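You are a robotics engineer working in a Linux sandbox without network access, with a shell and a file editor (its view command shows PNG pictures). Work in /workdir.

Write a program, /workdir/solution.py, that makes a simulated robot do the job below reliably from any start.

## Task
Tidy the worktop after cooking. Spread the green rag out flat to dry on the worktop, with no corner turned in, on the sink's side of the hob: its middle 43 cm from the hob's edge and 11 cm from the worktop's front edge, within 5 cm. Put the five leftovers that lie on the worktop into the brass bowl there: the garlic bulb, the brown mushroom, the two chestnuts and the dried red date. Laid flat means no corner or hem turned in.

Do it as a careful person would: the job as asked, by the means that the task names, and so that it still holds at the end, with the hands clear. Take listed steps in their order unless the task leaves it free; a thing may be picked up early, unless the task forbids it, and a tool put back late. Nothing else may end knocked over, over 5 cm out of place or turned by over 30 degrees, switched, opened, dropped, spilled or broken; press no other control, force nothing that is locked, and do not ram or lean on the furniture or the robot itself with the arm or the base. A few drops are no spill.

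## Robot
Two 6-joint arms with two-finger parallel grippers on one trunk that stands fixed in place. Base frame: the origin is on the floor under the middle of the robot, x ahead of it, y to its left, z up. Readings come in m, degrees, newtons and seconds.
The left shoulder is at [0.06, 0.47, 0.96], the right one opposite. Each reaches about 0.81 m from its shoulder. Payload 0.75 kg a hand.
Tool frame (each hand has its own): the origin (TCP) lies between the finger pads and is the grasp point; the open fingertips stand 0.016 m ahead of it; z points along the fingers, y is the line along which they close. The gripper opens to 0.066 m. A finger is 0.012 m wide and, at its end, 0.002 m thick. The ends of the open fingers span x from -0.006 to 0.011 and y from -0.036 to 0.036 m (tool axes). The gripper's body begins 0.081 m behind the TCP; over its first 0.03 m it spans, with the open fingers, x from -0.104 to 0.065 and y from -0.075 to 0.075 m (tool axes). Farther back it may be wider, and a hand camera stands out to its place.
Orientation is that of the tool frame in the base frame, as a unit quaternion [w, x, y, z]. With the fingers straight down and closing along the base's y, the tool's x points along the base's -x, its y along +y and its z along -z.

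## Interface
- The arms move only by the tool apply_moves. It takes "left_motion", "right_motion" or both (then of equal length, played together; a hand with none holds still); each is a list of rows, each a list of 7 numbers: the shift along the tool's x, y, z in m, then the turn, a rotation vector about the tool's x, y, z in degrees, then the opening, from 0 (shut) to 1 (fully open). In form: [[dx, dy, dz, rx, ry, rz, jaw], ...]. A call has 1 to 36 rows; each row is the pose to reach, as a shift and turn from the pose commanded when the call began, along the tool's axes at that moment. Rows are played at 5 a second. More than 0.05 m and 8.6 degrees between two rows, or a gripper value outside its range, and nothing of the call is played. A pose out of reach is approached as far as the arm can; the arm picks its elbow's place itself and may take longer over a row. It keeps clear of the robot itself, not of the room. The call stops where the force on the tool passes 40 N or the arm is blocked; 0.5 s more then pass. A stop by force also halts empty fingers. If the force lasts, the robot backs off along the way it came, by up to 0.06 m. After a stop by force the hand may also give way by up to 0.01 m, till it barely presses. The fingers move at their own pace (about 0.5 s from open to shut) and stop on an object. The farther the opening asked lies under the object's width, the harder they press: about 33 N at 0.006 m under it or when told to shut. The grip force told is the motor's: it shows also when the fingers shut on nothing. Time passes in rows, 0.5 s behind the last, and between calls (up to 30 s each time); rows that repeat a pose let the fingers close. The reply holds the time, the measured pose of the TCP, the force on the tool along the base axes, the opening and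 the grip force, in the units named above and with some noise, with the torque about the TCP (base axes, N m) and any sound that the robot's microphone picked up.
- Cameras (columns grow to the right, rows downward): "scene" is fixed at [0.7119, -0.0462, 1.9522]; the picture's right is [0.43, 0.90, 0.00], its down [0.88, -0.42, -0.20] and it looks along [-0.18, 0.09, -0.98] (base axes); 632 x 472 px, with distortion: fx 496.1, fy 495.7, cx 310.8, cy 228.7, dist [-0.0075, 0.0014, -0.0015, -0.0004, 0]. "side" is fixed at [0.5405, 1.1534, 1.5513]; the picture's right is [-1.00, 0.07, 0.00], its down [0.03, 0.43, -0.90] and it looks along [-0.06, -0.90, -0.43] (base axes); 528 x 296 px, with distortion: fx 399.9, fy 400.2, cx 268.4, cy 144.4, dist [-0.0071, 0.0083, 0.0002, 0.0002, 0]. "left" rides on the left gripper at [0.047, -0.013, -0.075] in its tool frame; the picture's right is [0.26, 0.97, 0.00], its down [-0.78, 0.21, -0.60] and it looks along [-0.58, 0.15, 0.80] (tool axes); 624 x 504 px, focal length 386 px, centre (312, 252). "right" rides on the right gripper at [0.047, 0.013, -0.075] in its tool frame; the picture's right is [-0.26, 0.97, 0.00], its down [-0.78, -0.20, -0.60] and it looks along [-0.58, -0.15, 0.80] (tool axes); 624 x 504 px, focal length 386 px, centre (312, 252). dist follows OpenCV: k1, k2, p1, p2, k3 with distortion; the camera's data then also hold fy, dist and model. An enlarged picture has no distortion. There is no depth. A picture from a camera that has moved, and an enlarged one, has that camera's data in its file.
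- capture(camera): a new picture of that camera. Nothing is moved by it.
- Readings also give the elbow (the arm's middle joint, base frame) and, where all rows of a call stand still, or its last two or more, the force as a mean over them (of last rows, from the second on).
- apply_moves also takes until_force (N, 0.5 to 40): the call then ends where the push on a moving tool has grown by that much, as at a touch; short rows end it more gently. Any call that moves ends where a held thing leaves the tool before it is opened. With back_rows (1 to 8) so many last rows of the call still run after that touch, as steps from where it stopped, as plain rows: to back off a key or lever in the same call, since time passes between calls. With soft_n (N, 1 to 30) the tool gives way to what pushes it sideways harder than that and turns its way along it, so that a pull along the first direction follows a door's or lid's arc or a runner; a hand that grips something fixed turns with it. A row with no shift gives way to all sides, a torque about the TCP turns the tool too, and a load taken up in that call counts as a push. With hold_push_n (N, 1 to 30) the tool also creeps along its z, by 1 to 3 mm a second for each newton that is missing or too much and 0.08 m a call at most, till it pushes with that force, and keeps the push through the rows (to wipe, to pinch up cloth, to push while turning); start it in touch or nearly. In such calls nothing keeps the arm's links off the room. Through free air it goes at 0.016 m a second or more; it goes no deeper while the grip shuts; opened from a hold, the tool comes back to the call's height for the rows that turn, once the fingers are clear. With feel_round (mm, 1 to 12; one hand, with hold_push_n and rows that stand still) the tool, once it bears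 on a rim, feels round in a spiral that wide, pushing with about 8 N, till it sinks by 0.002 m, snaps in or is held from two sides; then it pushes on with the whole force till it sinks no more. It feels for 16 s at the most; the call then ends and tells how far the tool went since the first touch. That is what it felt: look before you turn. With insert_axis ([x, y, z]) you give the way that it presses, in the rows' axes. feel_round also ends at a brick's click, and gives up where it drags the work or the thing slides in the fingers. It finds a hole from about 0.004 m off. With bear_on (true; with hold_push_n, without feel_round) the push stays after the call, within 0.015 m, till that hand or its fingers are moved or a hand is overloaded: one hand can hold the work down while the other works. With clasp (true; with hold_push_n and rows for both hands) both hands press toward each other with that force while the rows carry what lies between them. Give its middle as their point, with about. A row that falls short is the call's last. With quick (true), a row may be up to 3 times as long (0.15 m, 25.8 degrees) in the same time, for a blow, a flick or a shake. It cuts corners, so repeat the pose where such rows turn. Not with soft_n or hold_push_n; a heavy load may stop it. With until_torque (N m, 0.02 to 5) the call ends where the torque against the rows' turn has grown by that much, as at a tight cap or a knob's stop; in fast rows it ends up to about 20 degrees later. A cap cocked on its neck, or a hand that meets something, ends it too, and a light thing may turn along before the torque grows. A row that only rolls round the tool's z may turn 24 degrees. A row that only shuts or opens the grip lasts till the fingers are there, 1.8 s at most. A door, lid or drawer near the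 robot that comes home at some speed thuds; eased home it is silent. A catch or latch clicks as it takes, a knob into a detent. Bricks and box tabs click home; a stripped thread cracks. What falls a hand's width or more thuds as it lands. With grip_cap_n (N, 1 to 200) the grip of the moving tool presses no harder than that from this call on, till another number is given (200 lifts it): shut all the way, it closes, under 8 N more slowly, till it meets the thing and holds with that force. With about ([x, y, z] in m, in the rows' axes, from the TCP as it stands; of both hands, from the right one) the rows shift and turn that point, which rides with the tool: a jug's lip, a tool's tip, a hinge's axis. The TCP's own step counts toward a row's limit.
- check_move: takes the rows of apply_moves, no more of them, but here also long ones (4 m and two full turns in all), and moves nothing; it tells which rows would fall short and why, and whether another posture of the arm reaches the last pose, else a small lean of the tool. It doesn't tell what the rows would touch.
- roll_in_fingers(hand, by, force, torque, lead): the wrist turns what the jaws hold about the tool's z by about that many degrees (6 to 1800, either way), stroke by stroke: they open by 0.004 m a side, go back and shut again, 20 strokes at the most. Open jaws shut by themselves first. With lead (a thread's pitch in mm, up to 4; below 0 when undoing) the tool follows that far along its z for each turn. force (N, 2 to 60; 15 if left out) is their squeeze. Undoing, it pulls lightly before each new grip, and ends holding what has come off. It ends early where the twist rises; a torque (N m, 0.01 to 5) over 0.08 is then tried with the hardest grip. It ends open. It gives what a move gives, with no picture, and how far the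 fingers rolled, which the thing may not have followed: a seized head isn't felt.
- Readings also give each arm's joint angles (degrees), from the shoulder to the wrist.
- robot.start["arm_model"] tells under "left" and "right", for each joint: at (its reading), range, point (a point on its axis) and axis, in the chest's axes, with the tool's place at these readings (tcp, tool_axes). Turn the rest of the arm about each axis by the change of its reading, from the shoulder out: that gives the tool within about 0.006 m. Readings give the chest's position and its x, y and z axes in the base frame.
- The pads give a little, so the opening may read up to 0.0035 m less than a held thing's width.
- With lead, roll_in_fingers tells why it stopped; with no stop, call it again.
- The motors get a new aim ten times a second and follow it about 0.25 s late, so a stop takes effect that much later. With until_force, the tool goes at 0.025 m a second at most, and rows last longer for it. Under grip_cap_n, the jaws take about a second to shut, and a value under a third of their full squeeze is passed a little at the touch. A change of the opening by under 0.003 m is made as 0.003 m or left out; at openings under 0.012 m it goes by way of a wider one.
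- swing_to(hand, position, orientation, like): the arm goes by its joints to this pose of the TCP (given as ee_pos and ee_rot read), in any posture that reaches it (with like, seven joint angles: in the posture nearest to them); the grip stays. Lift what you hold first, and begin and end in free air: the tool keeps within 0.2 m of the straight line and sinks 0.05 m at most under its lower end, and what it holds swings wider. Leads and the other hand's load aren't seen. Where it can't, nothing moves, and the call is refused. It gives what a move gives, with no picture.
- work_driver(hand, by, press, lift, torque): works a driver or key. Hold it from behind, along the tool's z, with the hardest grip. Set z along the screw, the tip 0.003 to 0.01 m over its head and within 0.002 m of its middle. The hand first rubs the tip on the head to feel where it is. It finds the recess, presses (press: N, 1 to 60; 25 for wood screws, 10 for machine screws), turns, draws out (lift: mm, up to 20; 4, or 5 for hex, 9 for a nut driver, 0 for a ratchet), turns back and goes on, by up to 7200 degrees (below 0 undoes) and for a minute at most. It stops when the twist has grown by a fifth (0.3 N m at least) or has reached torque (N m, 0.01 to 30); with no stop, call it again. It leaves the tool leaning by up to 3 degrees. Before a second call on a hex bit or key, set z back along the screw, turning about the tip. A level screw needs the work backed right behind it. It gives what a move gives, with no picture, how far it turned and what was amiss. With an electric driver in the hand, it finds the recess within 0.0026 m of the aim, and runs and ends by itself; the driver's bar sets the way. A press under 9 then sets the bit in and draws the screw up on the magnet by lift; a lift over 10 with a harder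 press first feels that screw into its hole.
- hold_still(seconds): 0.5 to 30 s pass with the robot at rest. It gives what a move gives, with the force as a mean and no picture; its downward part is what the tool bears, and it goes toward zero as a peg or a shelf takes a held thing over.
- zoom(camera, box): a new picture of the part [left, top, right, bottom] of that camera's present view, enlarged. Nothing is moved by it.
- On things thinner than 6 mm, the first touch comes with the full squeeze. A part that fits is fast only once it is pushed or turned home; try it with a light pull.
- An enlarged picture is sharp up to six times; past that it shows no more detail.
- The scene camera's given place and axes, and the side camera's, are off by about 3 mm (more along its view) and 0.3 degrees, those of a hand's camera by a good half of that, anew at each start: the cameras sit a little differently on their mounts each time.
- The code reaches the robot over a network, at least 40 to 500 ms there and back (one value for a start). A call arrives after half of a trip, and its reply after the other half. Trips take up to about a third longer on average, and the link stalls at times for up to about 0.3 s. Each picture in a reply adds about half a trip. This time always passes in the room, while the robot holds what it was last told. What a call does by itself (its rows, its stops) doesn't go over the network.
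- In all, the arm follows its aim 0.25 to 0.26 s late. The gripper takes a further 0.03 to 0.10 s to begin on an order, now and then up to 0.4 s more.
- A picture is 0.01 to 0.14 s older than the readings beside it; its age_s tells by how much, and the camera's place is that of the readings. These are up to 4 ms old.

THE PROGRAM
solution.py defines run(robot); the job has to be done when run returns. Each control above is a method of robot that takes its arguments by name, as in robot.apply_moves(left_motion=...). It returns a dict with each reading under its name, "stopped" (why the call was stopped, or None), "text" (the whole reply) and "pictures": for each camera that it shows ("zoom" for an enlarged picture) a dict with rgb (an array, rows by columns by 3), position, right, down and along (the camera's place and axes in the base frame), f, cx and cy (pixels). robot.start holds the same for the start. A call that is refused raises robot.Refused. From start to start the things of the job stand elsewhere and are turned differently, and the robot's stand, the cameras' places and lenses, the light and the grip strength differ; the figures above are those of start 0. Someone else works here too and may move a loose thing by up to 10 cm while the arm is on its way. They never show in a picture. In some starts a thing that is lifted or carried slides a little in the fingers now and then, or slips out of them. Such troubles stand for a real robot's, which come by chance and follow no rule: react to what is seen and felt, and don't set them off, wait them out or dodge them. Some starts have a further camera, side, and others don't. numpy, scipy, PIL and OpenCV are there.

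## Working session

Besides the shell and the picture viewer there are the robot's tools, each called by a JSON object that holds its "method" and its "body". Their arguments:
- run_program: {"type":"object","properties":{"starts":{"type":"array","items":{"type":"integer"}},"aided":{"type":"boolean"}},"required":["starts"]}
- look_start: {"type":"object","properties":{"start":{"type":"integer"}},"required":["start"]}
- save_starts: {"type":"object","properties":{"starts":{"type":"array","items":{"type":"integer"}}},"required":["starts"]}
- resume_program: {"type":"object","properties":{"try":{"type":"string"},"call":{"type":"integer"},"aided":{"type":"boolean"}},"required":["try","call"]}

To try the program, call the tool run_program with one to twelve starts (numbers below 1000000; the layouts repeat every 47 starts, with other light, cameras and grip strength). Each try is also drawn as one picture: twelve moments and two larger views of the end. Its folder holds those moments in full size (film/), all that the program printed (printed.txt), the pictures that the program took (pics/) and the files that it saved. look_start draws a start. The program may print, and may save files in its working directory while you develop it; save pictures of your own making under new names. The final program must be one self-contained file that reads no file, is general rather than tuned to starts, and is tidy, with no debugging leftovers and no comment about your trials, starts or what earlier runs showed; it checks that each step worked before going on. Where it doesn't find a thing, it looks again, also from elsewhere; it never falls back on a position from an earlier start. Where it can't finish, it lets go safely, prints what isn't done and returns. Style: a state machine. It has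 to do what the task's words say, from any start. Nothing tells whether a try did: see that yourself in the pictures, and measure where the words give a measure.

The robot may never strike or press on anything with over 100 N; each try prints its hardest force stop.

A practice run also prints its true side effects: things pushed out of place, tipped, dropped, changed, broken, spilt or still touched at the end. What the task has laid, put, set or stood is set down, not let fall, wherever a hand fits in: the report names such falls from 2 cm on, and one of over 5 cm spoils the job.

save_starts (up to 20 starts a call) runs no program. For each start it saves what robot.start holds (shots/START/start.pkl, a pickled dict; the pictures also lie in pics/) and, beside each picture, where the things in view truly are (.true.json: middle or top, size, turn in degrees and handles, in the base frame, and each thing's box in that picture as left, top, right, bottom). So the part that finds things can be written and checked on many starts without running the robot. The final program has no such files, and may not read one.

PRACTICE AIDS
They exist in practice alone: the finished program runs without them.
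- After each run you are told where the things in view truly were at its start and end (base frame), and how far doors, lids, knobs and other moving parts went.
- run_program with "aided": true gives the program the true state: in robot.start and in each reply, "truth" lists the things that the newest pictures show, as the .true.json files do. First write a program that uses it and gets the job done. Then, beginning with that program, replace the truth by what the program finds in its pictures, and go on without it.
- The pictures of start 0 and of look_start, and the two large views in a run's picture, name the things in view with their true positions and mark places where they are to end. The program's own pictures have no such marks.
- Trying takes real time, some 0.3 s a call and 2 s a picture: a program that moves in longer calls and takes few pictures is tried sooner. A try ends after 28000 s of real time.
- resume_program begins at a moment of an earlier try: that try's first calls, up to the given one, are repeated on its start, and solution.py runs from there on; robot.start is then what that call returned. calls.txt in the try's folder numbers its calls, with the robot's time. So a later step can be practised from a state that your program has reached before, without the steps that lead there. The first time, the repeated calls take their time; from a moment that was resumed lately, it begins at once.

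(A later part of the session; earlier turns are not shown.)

```bash
cd /workdir && cat src/d_arm.py src/c_speckles.py
```

```text
# ---------------------------------------------------------------- the arms

JOINTS = [0, 1, 3, 4, 5, 6]
FULL_OPENING = 0.066
WRIST_TO_TCP = 0.2
GRIP_FORCE = 12


class Halted(Exception):
    """A move ended before its last row."""


class Arm:
    """One arm, moved in true poses: it allows for its joints' friction and their misreading."""

    def __init__(self, robot, hand):
        self.robot, self.hand = robot, hand
        model, chest = robot.start["arm_model"][hand], np.array(robot.start["chest position"])
        self.rest = np.radians(model["at"])[JOINTS]
        self.pivots = np.array(model["point"])[JOINTS] + chest
        self.axes = np.array(model["axis"])[JOINTS]
        self.axes /= np.linalg.norm(self.axes, axis=1, keepdims=True)
        self.rest_place = np.array(model["tcp"]) + chest
        self.rest_axes = Rotation.from_matrix(np.transpose(model["tool_axes"])).as_matrix()
        self.shoulder = self.pivots[1]
        self.lag, self.excess, self.ways = np.radians([0, -0.55, 0, 0, 0, 0]), np.zeros(6), np.zeros(6)
        # What the reading misses: six joint angles and a shift, with their covariance.
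        self.error = np.zeros(9)
        self.doubt = np.diag(np.r_[np.radians([0.5, 0.7, 0.7, 4, 3, 3]), [0.005] * 3] ** 2)
        self.jaw = FULL_OPENING
        place, axes = self.read(robot.start)
        camera = robot.start["pictures"][hand]
        self.mount, self.aim = axes.T @ (camera["position"] - place), axes.T @ camera_axes(camera)
        self.sighted_at = None

    def distance(self, places):
        return length(places[..., :2] - self.shoulder[:2])

    def bearing(self, places):
        return bearing(places[..., :2] - self.shoulder[:2])

    def within_reach(self, place, axes):
        """The place, drawn level toward the shoulder if the arm would be too straight there."""
        wrist = place - WRIST_TO_TCP * axes[:, 2] - self.shoulder
        beyond = max(0.0, 1 - np.sqrt(0.598 ** 2 - wrist[2] ** 2) / length(wrist[:2]))
        return place - beyond * wrist * [1, 1, 0]

    def holds(self):
        return self.jaw == 0 and self.opening > 0.004

    def lead(self, angles, ways):
        """How far the command must lead joints that turn these ways, against weight and friction."""
        place, axes, _ = self.forward(angles)
        out = self.distance(place - WRIST_TO_TCP * axes[:, 2]) - 0.5
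        sag = [0.04, -1.42 - 5.3 * out, 0.05, -0.19, -0.17, 0.1]
        friction = [0.16, 1.18 + 0.8 * out, 0.55, 0.11, 0.28, 0.18]
        return np.radians(sag + ways * friction)

    def forward(self, angles):
        """The tool's place, its axes and the Jacobian at these joint angles."""
        turn, shift, axes, pivots = np.eye(3), np.zeros(3), [], []
        for joint, axis, pivot in zip(rotation(self.axes * (angles - self.rest)[:, None]), self.axes, self.pivots):
            axes.append(turn @ axis)
            pivots.append(turn @ pivot + shift)
            shift, turn = shift + turn @ (pivot - joint @ pivot), turn @ joint
        place = turn @ self.rest_place + shift
        return place, turn @ self.rest_axes, np.c_[np.cross(axes, place - np.array(pivots)), axes].T

    def inverse(self, place, axes, angles):
        for _ in range(30):
            at, turned, jacobian = self.forward(angles)
            miss = np.r_[place - at, rotation_vector(axes @ turned.T)]
            if np.abs(miss).max() < 1e-5:
                break
            step = np.linalg.solve(jacobian.T @ jacobian + 1e-5 * np.eye(6), jacobian.T @ miss)
            angles = angles + step * min(1.0, 0.3 / np.abs(step).max())
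            angles[2] = max(angles[2], np.radians(12))
        return angles

    def read(self, reply):
        w, x, y, z = reply[self.hand + "_ee_rot"]
        pose = np.array(reply[self.hand + "_ee_pos"]), Rotation.from_quat([x, y, z, w]).as_matrix()
        self.angles = self.inverse(*pose, np.radians(reply[self.hand + "_joint angles"])[JOINTS])
        self.opening = reply[self.hand + "_opening"]
        self.reply = reply
        return pose

    @property
    def pose(self):
        place, axes, _ = self.forward(self.angles + self.error[:6])
        return place + self.error[6:], axes

    def pose_behind(self, picture):
        axes = Rotation.from_matrix(camera_axes(picture) @ self.aim.T).as_matrix()
        return picture["position"] - axes @ self.mount, axes

    def look(self, speckles):
        """Corrects the arm's pose from its camera, and gives the picture."""
        picture = self.robot.capture(camera=self.hand)["pictures"][self.hand]
        angles = self.inverse(*self.pose_behind(picture), self.angles)
        self.lag, self.angles = self.lag - (angles - self.angles), angles
        place, axes = self.pose
        expected = moved_camera(picture, place + axes @ self.mount, axes @ self.aim)
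        for reach in (50,) if self.sighted_at is None else (14, 40):
            found = speckles.locate(expected, reach)
            if found is not None:
                DEBUG("look", self.hand, self.pose_behind(found)[0].round(4), "surprise mm", ((self.pose_behind(found)[0] - place) * 1000).round(1), "deg", np.degrees(axes.T @ rotation_vector(self.pose_behind(found)[1] @ axes.T)).round(1))
                self.correct(*self.pose_behind(found))
                return found
        DEBUG("look", self.hand, "FAILED")
        return expected

    def correct(self, true_place, true_axes):
        """A Kalman update of the reading's error."""
        drift = 0.0 if self.sighted_at is None else 0.3 + min(1.0, length(self.angles - self.sighted_at))
        self.doubt += np.diag((drift * np.r_[np.radians([0.1, 0.1, 0.1, 0.6, 0.4, 0.4]), [0.001] * 3]) ** 2)
        noise = np.diag(np.r_[[0.0002] * 3, [0.001] * 3] ** 2)
        before = self.error
        for _ in range(3):
            place, axes, jacobian = self.forward(self.angles + self.error[:6])
            effect = np.c_[jacobian, np.eye(6, 3)]
            miss = np.r_[true_place - place - self.error[6:], rotation_vector(true_axes @ axes.T)]
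            gain = self.doubt @ effect.T @ np.linalg.inv(effect @ self.doubt @ effect.T + noise)
            self.error = before + gain @ (miss + effect @ (self.error - before))
        self.doubt = self.doubt - gain @ effect @ self.doubt
        self.sighted_at = self.angles

    def course(self, poses, pace):
        """The joints' readings, row by row, along true poses; the rows get shorter toward the end."""
        poses = [self.pose, *poses]
        steps = [max(length(b[0] - a[0]), 0.2 * length(rotation_vector(b[1] @ a[1].T)), 1e-6)
                 for a, b in zip(poses, poses[1:])]
        way, marks, step = np.r_[0, np.cumsum(steps)], [sum(steps)], 0.003
        while marks[0] > 1.3 * step:
            marks.insert(0, marks[0] - step)
            step = min(1.7 * step, pace)
        angles, course = self.angles + self.error[:6], []
        for mark in marks:
            leg = min(np.searchsorted(way, mark), len(steps)) - 1
            (place,), (axes,) = between(poses[leg], poses[leg + 1], [(mark - way[leg]) / steps[leg]])
            angles = self.inverse(self.within_reach(place - self.error[6:], axes), axes, angles)
            course.append(angles - self.error[:6])
        return course

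    def move(self, *poses, pace=0.03, jaw=None, touching=False):
        """Goes through true poses, pace metres a row, with the fingers told to open by jaw."""
        self.jaw = self.jaw if jaw is None else jaw
        course = self.course(poses, pace)
        while course:
            course = self.play(course, touching)

    def play(self, course, touching):
        """Plays as much of a course as fits in one call, and gives the rest."""
        reached, lag, ways = self.angles, self.lag, self.ways
        commands = [reached + lag]
        while course and len(commands) < 32:
            angles, course = course[0], course[1:]
            moving = np.abs(angles - reached) > np.radians(0.1)
            ways = np.where(moving, np.sign(angles - reached), ways)
            # What a joint lacked last time still holds if it goes on the same way.
            fading = np.exp(-length(angles - self.angles) / 0.5) * (ways == self.ways)
            lag = np.where(moving, self.lead(angles, ways) + fading * self.excess, lag)
            reached = np.where(moving, angles, reached)
            (a, a_axes, _), (b, b_axes, _) = self.forward(commands[-1]), self.forward(reached + lag)
            size = max(length(b - a) / 0.046, length(rotation_vector(b_axes @ a_axes.T)) / np.radians(8))
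            commands += list(np.linspace(commands[-1], reached + lag, int(size) + 2)[1:])
        place, axes, _ = self.forward(commands[0])
        rows = [[*(axes.T @ (to - place)), *np.degrees(rotation_vector(axes.T @ to_axes))]
                for to, to_axes, _ in map(self.forward, commands[1:] + commands[-1:])]
        before = self.angles
        self.send(rows, commands[-1])
        self.ways = ways
        self.excess = np.clip(self.lag - self.lead(self.angles, ways), -0.012, 0.012) * (not touching)
        DEBUG("move", self.hand, len(rows), "t", self.reply["t"], "miss mm", ((self.forward(self.angles)[0] - self.forward(angles)[0]) * 1000).round(1), "ways", ways.astype(int), "travel", np.degrees(self.angles - before).round(1), "excess", np.degrees(self.lag - self.lead(self.angles, ways)).round(2), "F", self.reply[self.hand + "_wrist_force"], "jaw", self.opening, self.reply[self.hand + "_finger_force"])
        return course

    def grip(self, jaw, rows=3, **options):
        self.jaw = jaw
        self.send([[0.0] * 6] * rows, self.angles + self.lag, **options)
        DEBUG("grip", self.hand, jaw, "t", self.reply["t"], "jaw", self.opening, self.reply[self.hand + "_finger_force"])

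    def send(self, rows, command, **options):
        jaw = float(np.clip(self.jaw / FULL_OPENING, 0, 1))
        motion = [[*map(float, row), jaw] for row in rows]
        self.read(self.robot.apply_moves(**{self.hand + "_motion": motion}, **options))
        if self.reply["stopped"]:
            DEBUG("STOPPED", self.reply["text"])
            self.lag, self.excess = np.zeros(6), np.zeros(6)
            raise Halted(self.reply["stopped"])
        self.lag = command - self.angles


# ---------------------------------------------------------------- where a hand truly is

class SpeckleMap:
    """The worktop's speckles as the scene camera sees them; locates a hand's camera on them."""

    PATCH, STRIDE = 14, 14

    def __init__(self, sheet, pictures):
        self.sheet = sheet
        total, weights = 0.0, 1e-9
        for picture in pictures:
            view, seen, _ = sheet.view(picture, gray(picture))
            weight = (picture["f"] / 1000) ** 4
            total, weights = total + weight * self.speckles(view, seen), weights + weight * seen
        self.pattern = (total / weights).astype(np.float32)

    @staticmethod
    def speckles(view, seen):
        fine, coarse = (blurred(view * seen, s) / (blurred(seen, s) + 1e-4) for s in (1, 6))
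        return (fine - coarse) / (coarse + 10) * seen

    def matches(self, picture, reach):
        """Points of the worktop and the pixels that show them, sought within reach cells."""
        image = blurred(gray(picture), 0.8)
        fingers = grown(opened(blurred(image, 2) < 0.4 * np.percentile(image, 85), 10), 4)
        view, seen, pixels = self.sheet.view(picture, image)
        rays = self.sheet.points - picture["position"]
        seen &= self.sheet.view(picture, fingers.astype(np.uint8))[0] == 0
        seen &= np.sum(rays ** 2, axis=-1) < 0.003 * picture["f"] * -rays[..., 2]
        pattern, half = self.speckles(view, seen), self.PATCH
        whole = cv2.erode(seen.astype(np.uint8), np.ones((2 * half + 1,) * 2), borderValue=0)
        points, shown = [], []
        for i, j in np.argwhere(whole[::self.STRIDE, ::self.STRIDE]) * self.STRIDE:
            patch = pattern[i - half:i + half + 1, j - half:j + half + 1]
            if patch.std() < 0.015:
                continue
            a, b = max(0, i - half - reach), max(0, j - half - reach)
            area = self.pattern[a:i + half + reach + 1, b:j + half + reach + 1]
            score = cv2.matchTemplate(area, patch, cv2.TM_CCOEFF_NORMED)
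            _, best, _, (v, u) = cv2.minMaxLoc(score)
            if best < 0.5 or not (0 < u < score.shape[0] - 1 and 0 < v < score.shape[1] - 1):
                continue
            before = np.array([score[u - 1, v], score[u, v - 1]])
            after = np.array([score[u + 1, v], score[u, v + 1]])
            peak = [a + half + u, b + half + v] + (after - before) / (4 * best - 2 * (before + after) + 1e-9)
            points.append(above(self.sheet.place(peak), 0.0))
            shown.append(pixels[i, j])
        return np.array(points), np.array(shown, float)

    @staticmethod
    def fitted(picture, points, pixels):
        sights = np.c_[(pixels - [picture["cx"], picture["cy"]]) / picture["f"], np.ones(len(pixels))]
        sights = sights / np.linalg.norm(sights, axis=1, keepdims=True) @ camera_axes(picture).T

        def misses(change):
            rays = points - picture["position"] - change[:3]
            lengths = np.linalg.norm(rays, axis=1, keepdims=True)
            return ((sights @ rotation(change[3:]).T - rays / lengths) / (0.0004 / lengths + 0.001)).ravel()

        change = least_squares(misses, np.zeros(6), loss="cauchy", x_scale=[0.01] * 3 + [0.05] * 3).x
        return moved_camera(picture, picture["position"] + change[:3],
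                            rotation(change[3:]) @ camera_axes(picture))

    def locate(self, picture, reach):
        """The picture with its camera's true pose, or None if the speckles don't match."""
        for reach, tolerance in ((reach, 8), (8, 3), (6, 2.5)):
            points, pixels = self.matches(picture, reach)
            if len(points) < 16:
                return None
            _, agree = cv2.findHomography(points[:, :2] * 1000, pixels, cv2.RANSAC, tolerance)
            if agree is None or agree.sum() < 12:
                return None
            before, agree = picture, agree.ravel() > 0
            picture = self.fitted(picture, points[agree], pixels[agree])
            DEBUG("   locate", reach, len(points), agree.sum(), (length(picture["position"] - before["position"]) * 1000).round(1))
            if tolerance < 8 and length(picture["position"] - before["position"]) < 0.001:
                break
        return picture if agree.sum() >= max(30, 0.7 * len(points)) else None
```

```bash
cd /workdir && cat src/f_job.py src/z_debug.py
```

```text
# ---------------------------------------------------------------- the job, state by state

class Tidying:
    """A state machine: each state does one step, checks it and returns the next state."""

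    MOST_ROUNDS = 30
    ORDER = (DATE, CHESTNUT, MUSHROOM, GARLIC)

    def __init__(self, robot):
        self.robot = robot
        self.arms = [Arm(robot, hand) for hand in HANDS]
        self.worktop = self.sheet = self.scene = self.speckles = None
        self.arm = self.slide = self.transfer = None
        self.rounds = self.slides = 0
        self.delivered = Counter()

    def run(self):
        state = self.begin
        while state is not None:
            DEBUG("STATE", state.__name__)
            try:
                state = state()
            except (Halted, self.robot.Refused) as trouble:
                print(f"Stopped in {state.__name__}: {trouble}")
                state = self.recover

    @staticmethod
    def rest_pose(arm):
        side = np.sign(arm.shoulder[1])
        return np.array([0.25, 0.25 * side, 1.08]), tool_axes(-30 * side, 0)

    def zoomed(self, picture, corners):
        pixels = project(picture, above(corners, 0))
        size = picture["rgb"].shape[1::-1]
        area = np.clip([pixels.min(axis=0), pixels.max(axis=0)], 0, size).astype(int)
        return self.robot.zoom(camera="scene", box=area.ravel().tolist())["pictures"]["zoom"]

    def travel(self, goal, jaw):
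        """Takes the empty hand to a pose, over everything that could lie in its way."""
        route = Relief(self.scene).route([self.arm.pose, goal], hand_points(jaw), 0.02)
        self.arm.move(*route, goal, pace=0.04, jaw=jaw)

    def hover(self, pose, jaw, thing):
        """Goes over a pose, takes its bearings there and tells whether the thing is still in place."""
        self.travel((pose[0] + 0.035 * UP - 0.04 * pose[1][:, 2], pose[1]), jaw)
        picture = self.arm.look(self.speckles)
        return still_there(thing, picture)

    def descend(self, pose, touching=False):
        self.arm.move(raised(pose, 0.03), raised(pose, 0.012), pace=0.012)
        self.arm.move(pose, pace=0.005, touching=touching)
        DEBUG("descend miss", ((self.arm.pose[0] - pose[0]) * 1000).round(1))

    # States

    def begin(self):
        for arm in self.arms:
            arm.move(self.rest_pose(arm), pace=0.04)
        return self.survey

    def survey(self):
        picture = self.robot.capture(camera="scene")["pictures"]["scene"]
        if self.worktop is None:
            self.worktop = Worktop(picture)
            corners = self.worktop.area((-0.04, 0.33), (-0.08, 0.8))
            self.sheet = Sheet(corners.min(axis=0), corners.max(axis=0))
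        pictures = [picture] + [self.zoomed(picture, self.worktop.area((-0.025, 0.25), (start, start + 0.27)))
                                for start in (-0.02, 0.23, 0.48)]
        self.scene = Scene(self.worktop, self.sheet, pictures)
        self.speckles = SpeckleMap(self.sheet, pictures)
        SHOW(self.scene, pictures)
        if self.rounds == 0:
            for arm in self.arms:
                arm.look(self.speckles)
        return self.decide

    def decide(self):
        self.rounds += 1
        self.slide = self.transfer = None
        if self.rounds > self.MOST_ROUNDS:
            return self.finish
        scene, planner = self.scene, Planner(self.scene, self.arms)
        if self.rag_miss() > (0.015 if self.slides < 2 else 0.035) and self.slides < 6:
            slide = planner.next_slide()
            blockers = planner.in_the_way(slide.laid) if slide else []
            if blockers:
                self.transfer = planner.set_aside(blockers[0], planner.swept(slide.laid))
            elif slide:
                self.slide = slide
                return self.slide_rag
        if self.transfer is None:
            self.transfer = planner.next_transfer(sorted(scene.loose, key=lambda thing: self.ORDER.index(thing.kind)))
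        return self.pick if self.transfer else self.finish

    def rag_miss(self):
        return length(self.scene.rag.centre - self.worktop.place(RAG_FROM_FRONT, RAG_FROM_HOB))

    def slide_rag(self):
        slide, self.arm = self.slide, self.slide.arm
        DEBUG("PLAN slide", slide.start[0].round(3), slide.end[0].round(3), "tilt", np.degrees(np.arccos(-slide.end[1][2, 2])).round())
        if self.hover(slide.start, Planner.PRESS_OPENING, self.scene.rag):
            self.slides += 1
            self.descend(raised(slide.start, -0.003), touching=True)
            self.arm.move(raised(slide.end, -0.003), pace=0.012, touching=True)
            DEBUG("slide miss", ((self.arm.pose[0] - slide.end[0]) * 1000).round(1))
        return self.withdraw

    def pick(self):
        grasp, self.arm = self.transfer.grasp, self.transfer.grasp.arm
        DEBUG("PLAN", grasp.thing.kind.name, self.arm.hand, "bowl" if self.transfer.into_bowl else "worktop", "at", grasp.pose[0].round(3), "yaw", round(grasp.yaw), "tilt", grasp.tilt, "width", round(grasp.width, 3), "open", round(grasp.opening, 3), "cost", round(grasp.cost, 1), round(self.transfer.cost, 1), "release", self.transfer.release[0].round(3), "tilt", np.degrees(np.arccos(-self.transfer.release[1][2, 2])).round())
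        if not self.hover(grasp.pose, grasp.opening, grasp.thing):
            return self.withdraw
        self.descend(grasp.pose)
        self.arm.grip(0.0, grip_cap_n=GRIP_FORCE)
        if not self.arm.holds():
            print(f"The {grasp.thing.kind.name} isn't between the fingers.")
            return self.recover
        grasp.pose, grasp.width = self.arm.pose, self.arm.opening + 0.002
        return self.carry

    def carry(self):
        arm, grasp, release = self.arm, self.transfer.grasp, self.transfer.release
        points = np.vstack([hand_points(grasp.width), grasp.in_tool(grasp.thing.underside())])
        lowest = (release[0] + points @ release[1].T)[:, 2].min() - TOP
        goal = raised(release, max(0.012, (BOWL.height + 0.008 - lowest) * self.transfer.into_bowl))
        # The way leads in from the front edge at once, so that nothing is carried over the drop.
        (place,), (axes,) = between(arm.pose, release, [0.3])
        inward = max(0.0, (0.075 if self.transfer.into_bowl else 0.04) - self.worktop.measured(place[:2])[0])
        via = arm.within_reach(above(place[:2] + inward * self.worktop.inward, 0.02), axes), axes
        relief = Relief(self.scene, without=[grasp.thing])
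        route = relief.route([arm.pose, via, (above(goal[0][:2], 0.02), goal[1])], points, 0.012)
        arm.move(*route, goal, pace=0.02)
        return self.place if arm.holds() else self.recover

    def place(self):
        arm, transfer = self.arm, self.transfer
        picture = arm.look(self.speckles)
        if transfer.into_bowl and not still_there(self.scene.bowl, picture):
            print("The bowl has been moved.")
        arm.move(raised(transfer.release, 0.008), pace=0.01)
        arm.move(transfer.release, pace=0.004, touching=True)
        DEBUG("place miss", ((self.arm.pose[0] - transfer.release[0]) * 1000).round(1))
        arm.grip(transfer.grasp.loosened)
        self.delivered[transfer.grasp.thing.kind] += transfer.into_bowl
        return self.withdraw

    def recover(self):
        self.arm.grip(min(self.arm.opening + 0.015, FULL_OPENING))
        return self.withdraw

    def withdraw(self):
        arm = self.arm
        place, axes = arm.pose
        up = arm.within_reach(above(place[:2], max(0.09, place[2] - TOP + 0.03)), axes), axes
        rest = self.rest_pose(arm)
        arm.move(raised((place, axes), 0.02), up, pace=0.015)
        arm.move(rest, pace=0.04)
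        return self.survey

    def finish(self):
        print("rag off by", self.rag_miss(), "left:", [thing.kind.name for thing in self.scene.loose], "in bowl:", [thing.kind.name for thing in self.scene.gathered])
        return None


def run(robot):
    Tidying(robot).run()


import pickle, os, traceback
np.set_printoptions(suppress=True, linewidth=220)
_LOG = []
def DEBUG(*a):
    if _LOG: print(*a, file=_LOG[0], flush=True)
    elif os.environ.get("DBG"): print(*a)
def draw(sc, pics, tag):
    im = np.clip(mosaic(sc.sheet, pics) * 200, 0, 255).astype(np.uint8)[:, :, ::-1].copy()
    def poly(o, c, h):
        o = o + (o - sc.eye[:2]) * h / (sc.eye[2] - TOP - h)
        cv2.polylines(im, [sc.sheet.index(o)[:, ::-1].astype(np.int32)], True, c, 1)
    for t in [sc.bowl, sc.rag] + sc.loose + sc.gathered:
        if t is not None:
            poly(t.outline, {'date': (255, 255, 0), 'chestnut': (0, 255, 255), 'mushroom': (255, 0, 0), 'garlic': (0, 0, 255)}.get(t.kind.name, (0, 255, 0)), t.base + t.kind.waist)
            if t.stem is not None: poly(circle(t.stem, .006), (0, 0, 255), STEM_TOP + t.base)
    poly(circle(sc.worktop.place(.11, .43), .004), (255, 0, 255), 0)
    im = im[::-1, ::-1][70:].copy(); cv2.putText(im, str(tag), (5, 25), 0, 0.9, (0, 0, 255), 2); return im
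_N = [0]
def SHOW(sc, pics):
    if _LOG:
        cv2.imwrite(f"survey{_N[0]:02d}.jpg", draw(sc, pics, _N[0])); _N[0] += 1
        DEBUG("SURVEY", _N[0] - 1, "rag", sc.rag and (sc.worktop.measured(sc.rag.centre).round(3), length(np.array(sides(sc.rag.outline))).round(3)), "bowl", sc.bowl.centre.round(3), [(t.kind.name, *t.centre.round(3).tolist()) for t in sc.loose], "in:", [t.kind.name for t in sc.gathered])
class Rec:
    def __init__(s, robot):
        s._r = robot; s.start = robot.start; s.Refused = robot.Refused; s.log = [("start", {}, robot.start)]
    def __getattr__(s, n):
        f = getattr(s._r, n)
        def g(**k):
            r = f(**k); q = dict(r)
            q["pictures"] = {c: dict(p, rgb=cv2.imencode(".webp", p["rgb"], [cv2.IMWRITE_WEBP_QUALITY, 101])[1] if False else None) for c, p in r.get("pictures", {}).items()}
            s.log.append((n, k, q)); DEBUG(f"  [{len(s.log) - 1} {n}]") if n != "apply_moves" and n != "zoom" else None
            return r
        return g
if "run" in globals():
    _run = run
    def run(robot):
        _LOG.append(open("debug.txt", "w")); rec = Rec(robot)
        try: _run(rec)
        except Exception: DEBUG(traceback.format_exc()); raise
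        finally: pickle.dump(rec.log, open("log.pkl", "wb"))
```

```bash
cd /workdir && cat src/b_sight.py
```

```text
# ---------------------------------------------------------------- what lies where

@dataclass(frozen=True)
class Kind:
    """What a sort of thing is like; radii and heights in metres."""
    name: str
    colour: str
    inner: float            # radius of a disc that fits into its outline
    outer: float            # radius of one that holds it
    waist: float            # height at which it is widest
    height: float
    count: int = 1


RAG = Kind("rag", "green", 0.05, 0.09, 0.002, 0.004)
BOWL = Kind("bowl", "brass", 0.062, 0.062, 0.056, 0.056)
DATE = Kind("date", "red", 0.009, 0.018, 0.008, 0.017)
MUSHROOM = Kind("mushroom", "brown", 0.022, 0.028, 0.012, 0.015)
CHESTNUT = Kind("chestnut", "maroon", 0.013, 0.021, 0.009, 0.019, count=2)
GARLIC = Kind("garlic", "pink", 0.020, 0.030, 0.017, 0.040)
LEFTOVERS = (DATE, MUSHROOM, CHESTNUT, GARLIC)

RAG_FROM_HOB, RAG_FROM_FRONT = 0.43, 0.11
HOB_RIM = 0.015                                         # width of the frame round the hob's glass
STEM_RADIUS, STEM_TOP = 0.006, 0.034                    # of the mushroom, lying on its cap
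BOWL_INSIDE = ([0.026, 0.038, 0.048, 0.054, 0.059], [0.006, 0.012, 0.024, 0.037, 0.056])   # radii, heights


@dataclass(eq=False)
class Thing:
    kind: Kind
    outline: np.ndarray
    base: float = 0.0       # height of what it rests on
    stem: np.ndarray = None

    @property
    def centre(self):
        return centroid(self.outline)

    def moved(self, centre, turn=0.0):
        def carried(points):
            return centre + (points - self.centre) @ heading([turn, turn + 90])

        return Thing(self.kind, carried(self.outline), stem=None if self.stem is None else carried(self.stem))

    def underside(self):
        """Points on its lower half, taken as rounded."""
        rings = [(1.0, 1.0, 16), (0.9, 0.55, 16), (0.7, 0.25, 12), (0.35, 0.03, 6)]
        return np.vstack([above(self.centre + share * (traced(self.outline, count) - self.centre),
                                self.base + rise * self.kind.waist) for share, rise, count in rings])


class NotSeen(Exception):
    """Something that the job needs isn't in the pictures."""


def balanced(picture):
    """A picture's colours as shares of the worktop's white, with burnt-out channels made up."""
    smooth = blurred(picture["rgb"], 0.8)
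    limit = 0.98 * np.percentile(smooth[::2, ::2], 99.9, axis=(0, 1))
    view, seen, _ = Sheet((0.52, -0.4), (0.8, 0.4), 0.002).view(picture, smooth)
    pale = view[seen & (view.min(axis=-1) > 0.68 * view.max(axis=-1)) & np.all(view < limit, axis=-1)]
    if len(pale) < 50:
        raise NotSeen("the worktop")
    white = np.median(pale[pale[:, 1] >= np.median(pale[:, 1])], axis=0)
    shares = smooth / white
    return np.where(smooth > limit, shares.max(axis=-1, keepdims=True), shares)


def mosaic(sheet, pictures):
    """Balanced pictures from one place, seen from straight above; the sharpest prevails."""
    total, weights = 0.0, 1e-9
    for picture in pictures:
        view, seen, _ = sheet.view(picture, balanced(picture))
        weight = np.float32(picture["f"] / 500) ** 6 * seen[..., None]
        total, weights = total + weight * view, weights + weight
    return np.float32(total / weights)


def colour_masks(image):
    """Where a balanced image shows each colour of the job."""
    hue, saturation, value = cv2.split(cv2.cvtColor(image, cv2.COLOR_RGB2HSV))
    hue = (hue + 60) % 360 - 60
    pale = (saturation < 0.14) & (value > 0.35)
    # This mix of channels is blind to the speckles and to shadows, which are brownish.
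    pinkness = blurred(image @ [1.0, -1.6, 0.6] / np.maximum(value, 0.2), 1)
    around = cv2.medianBlur(np.uint8(128 + np.clip(1000 * pinkness * pale, -100, 100)), 121) / 1000 - 0.128

    def tint(first, last, least, most=1.0):
        return (first <= hue) & (hue < last) & (least <= saturation) & (saturation <= most) & (value > 0.12)

    return {"green": tint(115, 195, 0.1, 0.45) & (value > 0.45),
            "brass": tint(28, 56, 0.48),
            "red": tint(-20, 5, 0.28),
            "maroon": tint(5, 21, 0.22),
            "brown": tint(21, 32, 0.22, 0.5),
            "warm": tint(-20, 45, 0.2),
            "pink": pale & (pinkness - around > 0.022) & (-40 < hue) & (hue < 50),
            "pale": pale,
            "plain": pale & (value > 0.6),
            "cream": (saturation < 0.25) & (value > 0.75),
            "dark": (0 < value) & (value < 0.35)}


class Worktop:
    """The corner between the worktop's front edge and the hob's edge, with the ways from it."""

    def __init__(self, picture):
        sheet = Sheet((0.33, -0.7), (0.85, 0.7), 0.002)
        image = mosaic(sheet, [picture])
        self.find_front(sheet, image)
        self.find_hob(sheet, colour_masks(image))

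    def find_front(self, sheet, image):
        """The straight line along which the floor gives way to something white."""
        whiteness = np.minimum(image.min(axis=-1), 1)
        rise = np.clip(np.roll(whiteness, -1, axis=0) - np.roll(whiteness, 1, axis=0), -0.5, 0.5)
        rise *= ~grown(whiteness == 0, 3)
        offsets, lengths, turns = np.arange(0.37, 0.65, 0.001), np.arange(-0.45, 0.45, 0.004), np.arange(-15, 15, 0.1)
        scores = np.array([sheet.read(rise, np.c_[offsets, 0 * offsets][:, None] + np.outer(lengths, heading(90 + turn))).mean(axis=1)
                           for turn in turns])
        turn, offset = np.unravel_index(np.argmax(blurred(scores, 1)), scores.shape)
        if scores.max() < 0.06:
            raise NotSeen("the worktop's front edge")
        self.corner = np.array([offsets[offset], 0.0])
        self.inward, self.along = heading(turns[turn]), heading(90 + turns[turn])

    def find_hob(self, sheet, masks):
        """Seen from the bare stretch, the hob is the nearest band of dark glass."""
        lengths = np.arange(-0.7, 0.7, 0.002)
        strip = self.place(np.arange(0.07, 0.2, 0.004)[:, None], lengths[None, :])
        glass, bare = (opened(sheet.read(masks[colour], strip).mean(axis=0, keepdims=True) > 0.7, 6)[0]
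                       for colour in ("dark", "plain"))
        if not (glass.any() and bare.any()):
            raise NotSeen("the hob")
        middle = np.median(lengths[bare])
        edge = min(lengths[glass], key=lambda length: abs(length - middle))
        self.corner += self.along * edge
        self.along *= np.sign(middle - edge)
        self.corner += self.along * HOB_RIM

    def measured(self, xy):
        """How far places lie behind the front edge and from the hob."""
        return (xy - self.corner) @ np.array([self.inward, self.along]).T

    def place(self, depth, length):
        return self.corner + np.multiply.outer(depth, self.inward) + np.multiply.outer(length, self.along)

    def area(self, depths, lengths):
        return np.array([self.place(depth, length) for depth in depths for length in lengths])


class Scene:
    """The things that pictures taken from one place show on the worktop."""

    def __init__(self, worktop, sheet, pictures):
        self.worktop, self.sheet, self.eye = worktop, sheet, pictures[0]["position"]
        self.masks = colour_masks(mosaic(sheet, pictures))
        self.on_top = worktop.measured(sheet.xy)[..., 0] > 0
        self.bowl, bowl_mask = self.find_bowl()
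        self.rag, rag_mask = self.find_rag()
        self.bare = largest(opened(closed(self.masks["plain"], 5) | grown(rag_mask | bowl_mask, 10), 10)) & self.on_top
        zone = self.sheet.filled(hull(sheet.xy[self.bare])) & (depths(~self.bare) < 40)
        self.loose = self.find_leftovers(grown(zone, 12) & ~grown(bowl_mask, 1), lambda xy: 0.0)
        self.gathered = self.find_leftovers(depths(bowl_mask) > 4, self.bowl_floor)
        for thing in self.loose:
            self.bare |= grown(sheet.filled(thing.outline), 12) & self.on_top

    def true_places(self, xy, height):
        """Where points this high are, that seem to lie at these places of the worktop."""
        return xy + (self.eye[:2] - xy) * height / (self.eye[2] - TOP)

    def bowl_floor(self, xy):
        return np.interp(length(xy - self.bowl.centre), *BOWL_INSIDE)

    def find_bowl(self):
        radius = BOWL.outer / (1 - BOWL.height / (self.eye[2] - TOP)) / self.sheet.cell
        reach = np.arange(-int(radius) - 6, int(radius) + 7)
        beyond = np.hypot(*np.meshgrid(reach, reach)) - radius
        inside, outside = (-6 < beyond) & (beyond < 0), (0 <= beyond) & (beyond < 5)
        index, score = best_match(self.masks["brass"], inside / inside.sum() - outside / outside.sum())
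        if score < 0.35:
            raise NotSeen("the bowl")
        seen_at = self.sheet.place(index)
        bowl = Thing(BOWL, circle(self.true_places(seen_at, BOWL.height), BOWL.outer))
        return bowl, self.sheet.distances(seen_at) < radius * self.sheet.cell + 0.001

    def find_rag(self):
        mask = largest(opened(self.masks["green"], 3))
        if mask.sum() < 3000:
            return None, mask
        return Thing(RAG, self.true_places(hull(self.sheet.xy[mask]), RAG.height)), mask

    def find_leftovers(self, zone, base_at):
        things, warm = [], opened(closed(self.masks["warm"] & self.on_top, 2), 3)
        for kind in LEFTOVERS:
            own = self.masks[kind.colour] & (self.on_top if kind is MUSHROOM else True)
            for _ in range(kind.count):
                pattern = disc(round(kind.inner / self.sheet.cell))
                index, share = best_match(own & zone, pattern / pattern.sum())
                if share < 0.4:
                    break
                near = self.sheet.distances(self.sheet.place(index)) < kind.outer + 0.003
                body = largest(opened(closed((own | warm & (kind is CHESTNUT)) & near & zone, 3), 3))
                if body.sum() < 0.5 * pattern.sum():
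                    break
                outline = hull(self.sheet.xy[grown(body, 1)])
                if length(sides(outline)[0]) < 1.4 * kind.inner:
                    break
                base = base_at(centroid(outline))
                things.append(Thing(kind, self.true_places(outline, base + kind.waist), base))
                footprint = self.sheet.filled(outline)
                zone = zone & ~footprint
                if kind is MUSHROOM:
                    things[-1].stem = self.find_stem(things[-1], footprint)
        return things

    def find_stem(self, mushroom, cap):
        """Where the stem stands, if it points up."""
        end = largest(opened(self.masks["cream"] & (depths(cap) > 4), 2))
        if end.sum() < 20:
            return None
        top = self.true_places(self.sheet.xy[end].mean(axis=0), mushroom.base + STEM_TOP)
        return (top + mushroom.centre) / 2 if np.linalg.norm(top - mushroom.centre) < 0.008 else None


def still_there(thing, picture):
    """Whether a picture shows a thing's colour just inside its outline, where nothing dark hides it."""
    masks = colour_masks(np.float32(balanced(picture)))
    own = masks[thing.kind.colour] if thing.kind in (RAG, GARLIC) else ~masks["pale"] & ~masks["dark"] | masks[thing.kind.colour]
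    rays = traced(thing.outline, 60) - thing.centre
    points = thing.centre + rays * (1 - 0.005 / length(rays))[:, None]
    pixels = project(picture, above(points, thing.base + thing.kind.waist)).round().astype(int)
    columns, rows = pixels[np.all((pixels >= 0) & (pixels < own.shape[::-1]), axis=1)].T
    shown, hidden = closed(own, 6)[rows, columns], grown(opened(masks["dark"], 8), 4)[rows, columns]
    DEBUG("still there", thing.kind.name, len(rows), shown.sum(), (~shown & ~hidden).sum())
    return (~shown & ~hidden).sum() <= 0.3 * len(rows)
```

```bash
cd /workdir && cat src/e_plan.py
```

```text
# ---------------------------------------------------------------- choosing poses

FINGER = ([-0.016, 0.000, 0.025, 0.048],        # at these distances behind the TCP:
          [-0.002, -0.009, -0.020, -0.029],     # a finger's least x,
          [0.008, 0.013, 0.021, 0.028],         # its greatest x
          [0.002, 0.010, 0.022, 0.028])         # and its thickness
TIP = np.array([0.008, 0.0, 0.016])             # the fingertips' lower edge when the tool leans
HAND_BODY = np.vstack([np.transpose(combinations(*spans)) for spans in (
    ([-0.028, 0.0, 0.03], np.linspace(-0.075, 0.075, 15), [-0.065]),        # rail
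    ([0.045, 0.068], np.linspace(-0.027, 0.027, 6), [-0.066, -0.095]),      # camera
    ([-0.104, -0.07], [-0.03, 0.0, 0.03], [-0.081]),                        # bracket
    ([0.045], [-0.03, -0.01, 0.01, 0.03], [-0.11, -0.13]))])                # wrist
MARGINS = {0.003: np.inf, 0.006: 1.2, 0.010: 0.4}   # what it costs to come closer than this to a thing
TILTS = np.arange(0, 57, 4)


def hand_points(opening):
    """Points on the outside of a gripper, in its tool frame."""
    points = []
    for back in np.linspace(-0.016, 0.056, 11):
        low, high, thickness = (np.interp(back, FINGER[0], values) for values in FINGER[1:])
        outside = opening / 2 + thickness
        points += [(x, side * y, -back) for side in (-1, 1)
                   for x, y in ((low, outside), ((low + high) / 2, outside), (high, outside),
                                (low, opening / 2), (high, opening / 2))]
    return np.vstack([points, HAND_BODY])


def cheapest(costs, count=1):
    """The indices of the lowest finite costs."""
    order = np.argsort(costs)[:count]
    return order[np.isfinite(costs[order])]


class Relief:
    """How high things stand over each place of the worktop."""

    def __init__(self, scene, without=()):
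        sheet = self.sheet = scene.sheet
        # Unknown things may stand on whatever isn't bare worktop, such as the hob.
        heights = np.where(depths(~scene.bare & scene.on_top) * sheet.cell > 0.06, 0.2, 0.0)
        inside = sheet.distances(scene.bowl.centre) < BOWL.outer
        heights[inside] = scene.bowl_floor(sheet.xy[inside])
        for thing in [scene.rag, *scene.loose, *scene.gathered]:
            if thing is not None and thing not in without:
                kind, depth = thing.kind, depths(sheet.filled(thing.outline))
                dome = np.sqrt(1 - (1 - depth / max(depth.max(), 1)) ** 2)
                heights = np.maximum(heights, (thing.base + kind.waist + dome * (kind.height - kind.waist)) * (depth > 0))
                if kind in (MUSHROOM, GARLIC):
                    stalk = sheet.distances(thing.centre) < 0.01
                    heights[stalk] = np.maximum(heights[stalk], thing.base + (STEM_TOP if kind is MUSHROOM else 0.048))
        self.grids = {0: np.float32(heights)}

    def grid(self, margin):
        if margin not in self.grids:
            heights = self.grids[0]
            things = np.float32((heights + margin) * (heights > RAG.height + 0.001))
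            self.grids[margin] = np.maximum(heights, cv2.dilate(things, disc(round(margin / self.sheet.cell))))
        return self.grids[margin]

    def lifts(self, places, axes, points, margins):
        """For each margin, how far each pose must be raised for these points of the tool to be clear."""
        world = places[:, None] + points @ np.swapaxes(axes, 1, 2)
        floors = self.sheet.read(np.dstack([self.grid(margin) for margin in margins]), world[..., :2])
        return (TOP + floors - world[..., 2:]).max(axis=1).T

    def crowding(self, places, axes, points):
        """The cost of how close these poses bring the points to anything."""
        short = self.lifts(places, axes, points, MARGINS) > 0.0001
        return sum(np.where(too_close, cost, 0) for too_close, cost in zip(short, MARGINS.values()))

    def route(self, poses, points, height):
        """The way through these poses, raised where it must be to keep the points high and clear."""
        legs, way = [], [0.0]
        for start, goal in zip(poses, poses[1:]):
            span = max(length((goal[0] - start[0])[:2]), 0.1 * length(rotation_vector(goal[1] @ start[1].T)))
            parts = np.linspace(0, 1, int(span / 0.006) + 2)
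            legs.append(between(start, goal, parts))
            way += list(way[-1] + span * parts)
        (places, axes), way = map(np.concatenate, zip(*legs)), np.array(way[1:])
        lowest = (points @ np.swapaxes(axes, 1, 2))[..., 2].min(axis=1)
        least = np.max([places[:, 2], places[:, 2] + self.lifts(places, axes, points, [0.012])[0], TOP + height - lowest], axis=0)
        least = np.max(least - 1.5 * np.abs(way - way[:, None]), axis=1)
        places[:, 2] = np.minimum(np.maximum.accumulate(least), np.maximum.accumulate(least[::-1])[::-1])
        return list(zip(places, axes))


@dataclass
class Grasp:
    arm: Arm
    thing: Thing
    pose: tuple
    yaw: float
    tilt: float
    width: float
    opening: float
    cost: float

    def in_tool(self, points):
        return (points - self.pose[0]) @ self.pose[1]

    @property
    def loosened(self):
        return min(self.width + 0.014, FULL_OPENING)


@dataclass
class Transfer:
    """A grasp and the pose in which to let go, in the bowl or on the worktop."""
    grasp: Grasp
    release: tuple
    into_bowl: bool
    cost: float


@dataclass
class Slide:
    """The poses between which two fingertips, pressed on the rag, move it."""
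    arm: Arm
    start: tuple
    end: tuple
    laid: Thing


class Planner:
    """Searches the poses that an arm reaches for those that keep best clear of everything."""

    PRESS_OPENING = 0.05

    def __init__(self, scene, arms):
        self.scene, self.arms = scene, arms
        self.bowl_arm = min(arms, key=lambda arm: arm.distance(scene.bowl.centre))

    @staticmethod
    def strain(arm, places, axes, tilts):
        """The cost of a stretched arm and of a leaning or twisted tool."""
        stretch = length(places - WRIST_TO_TCP * axes[..., 2] - arm.shoulder)
        twist = (bearing(axes[..., 1]) - 90 - arm.bearing(places) + 180) % 360 - 180
        cost = (np.maximum(stretch - 0.56, 0) / 0.022) ** 2 + (tilts / 38) ** 2 + (twist / 120) ** 2
        return np.where(stretch < 0.591, cost, np.inf)

    def grasps(self, arm, thing, relief):
        """The best grasp of a thing for each tilt of the tool, cheapest first."""
        if thing.stem is None:
            outline, waist, floor = traced(thing.outline, 60), thing.base + thing.kind.waist, thing.base + 0.002
        else:
            outline, waist, floor = circle(thing.stem, STEM_RADIUS), STEM_TOP - 0.008, MUSHROOM.height + 0.003
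        centre = centroid(outline)
        yaws, tilts = combinations(arm.bearing(centre) + np.arange(-102, 103, 6), TILTS)
        forward, sideways = heading(yaws), heading(yaws + 90)
        ahead, aside = forward @ (outline - centre).T, sideways @ (outline - centre).T
        widths = np.ptp(aside, axis=1)
        # The pads meet the outline at its outermost points, which should face each other.
        first, second = (np.average(ahead, axis=1, weights=np.exp(side * aside / 0.0008)) for side in (1, -1))
        xy = (centre + forward * np.clip((first + second) / 2, -0.004, 0.004)[:, None]
              + sideways * (aside.max(axis=1) - widths / 2)[:, None])
        axes = tool_axes(yaws, tilts)
        floor = np.maximum(floor, relief.sheet.read(relief.grid(0), circle(centre, 0.004)).max() + 0.001)
        depth = np.maximum(TIP[2] - (waist - floor - 0.006 * -axes[:, 2, 0]) / -axes[:, 2, 2], 0)
        places = above(xy, waist) - 0.002 * axes[..., 0] - depth[:, None] * axes[..., 2]
        base_cost = (self.strain(arm, places, axes, tilts) + ((first - second) / (0.3 * widths)) ** 2
                     + (widths - widths.min()) / 0.012)
        found = []
        for room in (0.012, 0.009, 0.006):
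            openings = np.minimum(np.round((widths + 2 * room) / 0.003) * 0.003, FULL_OPENING)
            costs = base_cost + (0.0055 / np.maximum((openings - widths) / 2, 1e-4)) ** 3
            for opening in np.unique(openings):
                chosen = (openings == opening) & (costs < 12)
                costs[chosen] += relief.crowding(places[chosen], axes[chosen], hand_points(opening))
            found += [Grasp(arm, thing, (places[i], axes[i]), yaws[i], tilts[i], widths[i], openings[i], costs[i])
                      for i in np.flatnonzero(costs < 12)]
        found.sort(key=lambda grasp: grasp.cost)
        return list({grasp.tilt: grasp for grasp in found[::-1]}.values())

    def releases(self, grasp, spots, tilts, relief):
        """The best pose to let go at each spot and its cost, which grows with the thing's fall."""
        spot, turns, tilts = combinations(np.arange(len(spots)), np.arange(-75, 76, 15), tilts)
        axes = tool_axes(grasp.arm.bearing(spots[spot]) + turns, tilts)
        thing = grasp.thing
        places = above(spots[spot], 0.03) - axes @ grasp.in_tool(above(thing.centre, thing.base + thing.kind.waist))
        costs = self.strain(grasp.arm, places, axes, tilts) + ((tilts - grasp.tilt) / 40) ** 2
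        ok = np.isfinite(costs)
        resting, load_clear = relief.lifts(places[ok], axes[ok], grasp.in_tool(thing.underside()), [0, 0.003])
        hand = hand_points(grasp.loosened)
        lift = np.maximum(np.maximum(load_clear, resting + 0.001), relief.lifts(places[ok], axes[ok], hand, [0.005])[0])
        places[ok, 2] += lift
        costs[ok] += (((lift - resting) / 0.012) ** 2 + (0.03 + resting - thing.kind.waist) / 0.012
                      + relief.crowding(places[ok], axes[ok], hand) / 2)
        best = np.argmin(costs.reshape(len(spots), -1), axis=1) + np.arange(len(spots)) * (len(spot) // len(spots))
        return costs[best], list(zip(places[best], axes[best]))

    def into_bowl(self, arm, thing, relief):
        grasps = self.grasps(arm, thing, relief)
        if not grasps:
            return None
        grasp = min(grasps, key=lambda grasp: grasp.cost)
        spots = np.vstack([circle(self.scene.bowl.centre, radius, count)
                           for radius, count in ((0, 1), (0.012, 6), (0.022, 10), (0.032, 14))
                           if radius + thing.kind.outer < BOWL.outer - 0.005])
        costs, poses = self.releases(grasp, spots, TILTS[::2], relief)
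        for best in cheapest(costs):
            return Transfer(grasp, poses[best], True, grasp.cost + costs[best])

    def onto_worktop(self, arm, thing, relief, taken):
        """Sets a thing down off the taken cells, where the arm nearest to the bowl gets at it best."""
        scene, sheet = self.scene, self.scene.sheet
        spots = scene.worktop.place(*combinations(np.arange(0.032, 0.25, 0.012), np.arange(0.05, 0.7, 0.012)))
        room = depths((scene.bare | ~scene.on_top) & (relief.grid(0) == 0) & ~taken) * sheet.cell
        spots = spots[(sheet.read(room, spots) > thing.kind.outer + 0.004) & (arm.distance(spots) < 0.745)
                      & (length(spots - thing.centre) > 0.02)]
        far = np.maximum(self.bowl_arm.distance(spots) - 0.58, 0) / 0.07
        guesses = far ** 2 + length(spots - scene.bowl.centre) / 0.2 + 0.04 / (scene.worktop.measured(spots)[:, 0] + 0.01)
        spots, guesses = spots[cheapest(guesses, 80)], guesses[cheapest(guesses, 80)]
        options = {}
        for grasp in self.grasps(arm, thing, relief) if len(spots) else []:
            costs, poses = self.releases(grasp, spots, [grasp.tilt], relief)
            for spot in np.flatnonzero(costs < 6):
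                option = Transfer(grasp, poses[spot], False, grasp.cost + costs[spot] + guesses[spot])
                options[spot] = min(option, options.get(spot, option), key=lambda option: option.cost)
        shortlist = sorted(options, key=lambda spot: options[spot].cost)[:16]
        for spot in shortlist:
            option = options[spot]
            turn = bearing(option.release[1][:, 1]) - 90 - option.grasp.yaw
            onward = self.grasps(self.bowl_arm, thing.moved(spots[spot], turn), relief)
            option.cost += min([grasp.cost for grasp in onward], default=20) - guesses[spot] / 2
        return min((options[spot] for spot in shortlist), key=lambda option: option.cost, default=None)

    def next_transfer(self, things):
        """The next step toward getting one of the things into the bowl."""
        relays = []
        for thing in things:
            relief = Relief(self.scene, without=[thing])
            direct = [self.into_bowl(arm, thing, relief) for arm in self.arms]
            direct = min(filter(None, direct), key=lambda option: option.cost, default=None)
            DEBUG("  direct", thing.kind.name, direct and (direct.grasp.arm.hand, round(direct.grasp.cost, 1), round(direct.cost, 1)))
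            if direct and direct.grasp.arm is self.bowl_arm and direct.grasp.cost < 4:
                return direct
            relays.append((thing, relief, direct))
        options = []
        for thing, relief, direct in relays:
            options += [direct] + [self.onto_worktop(arm, thing, relief, np.zeros_like(self.scene.bare)) for arm in self.arms]
        return min(filter(None, options), key=lambda option: option.cost + 3 * (not option.into_bowl), default=None)

    def set_aside(self, thing, taken):
        relief = Relief(self.scene, without=[thing])
        options = [self.onto_worktop(arm, thing, relief, taken) for arm in self.arms]
        return min(filter(None, options), key=lambda option: option.cost, default=None)

    def swept(self, laid):
        """The cells that the rag passes on its way to lie like this."""
        return grown(self.scene.sheet.filled(hull(np.vstack([self.scene.rag.outline, laid.outline]))), 6)

    def in_the_way(self, laid):
        swept = self.swept(laid)
        return [thing for thing in self.scene.loose if self.scene.sheet.read(swept, traced(thing.outline, 24)).any()]

    def next_slide(self):
        """How to slide the rag to its place, or as near to it as the bowl and the arms' reach allow."""
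        scene, rag = self.scene, self.scene.rag
        skew = (bearing(scene.worktop.along) - bearing(sides(rag.outline)[1]) + 90) % 180 - 90
        shifts = np.transpose(combinations([-0.01, 0, 0.012, 0.024], [-0.012, 0, 0.012, 0.024]))
        for shift in sorted(shifts, key=length):
            turn = np.clip(skew, -20, 20)
            laid = rag.moved(scene.worktop.place(*(shift + [RAG_FROM_FRONT, RAG_FROM_HOB])), turn)
            if scene.sheet.distances(scene.bowl.centre)[self.swept(laid)].min() < 0.05:
                continue
            relief = Relief(scene, without=[rag, *self.in_the_way(laid)])
            options = [option for arm in self.arms for option in self.presses(arm, laid, turn, relief)]
            if options:
                return min(options, key=lambda option: option[0])[1]

    def presses(self, arm, laid, turn, relief):
        """The cost of an arm's best way to slide the rag, and that way; pressing ahead of the middle is best."""
        rag = self.scene.rag
        way = bearing(laid.centre - rag.centre)
        ahead, aside, yaws, tilts = combinations(np.arange(0, 0.051, 0.01), np.arange(-0.02, 0.021, 0.01),
                                                 arm.bearing(laid.centre) - turn + np.arange(-30, 31, 10), TILTS[2:])
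        offsets = np.outer(ahead, heading(way)) + np.outer(aside, heading(way + 90))
        inset = depths(self.scene.sheet.filled(rag.outline)) * self.scene.sheet.cell
        costs = ((0.035 - ahead) / 0.025) ** 2 + (aside / 0.02) ** 2
        for side in (-1, 1):
            fingers = rag.centre + offsets + side * self.PRESS_OPENING / 2 * heading(yaws + 90)
            costs[self.scene.sheet.read(inset, fingers) < 0.014] = np.inf
        poses = []
        for part in np.linspace(0, 1, 9):
            axes = tool_axes(yaws + part * turn, tilts)
            xy = rag.centre + part * (laid.centre - rag.centre) + offsets @ heading([part * turn, part * turn + 90])
            poses.append((above(xy, RAG.height) - axes @ TIP, axes))
        costs += np.max([self.strain(arm, *pose, tilts) for pose in poses], axis=0)
        ok = np.isfinite(costs)
        hand = hand_points(self.PRESS_OPENING)
        costs[ok] += np.max([relief.crowding(places[ok] - 0.002 * UP, axes[ok], hand) for places, axes in poses], axis=0)
        return [(costs[i], Slide(arm, *[(places[i], axes[i]) for places, axes in (poses[0], poses[-1])], laid))
                for i in cheapest(costs)]
```

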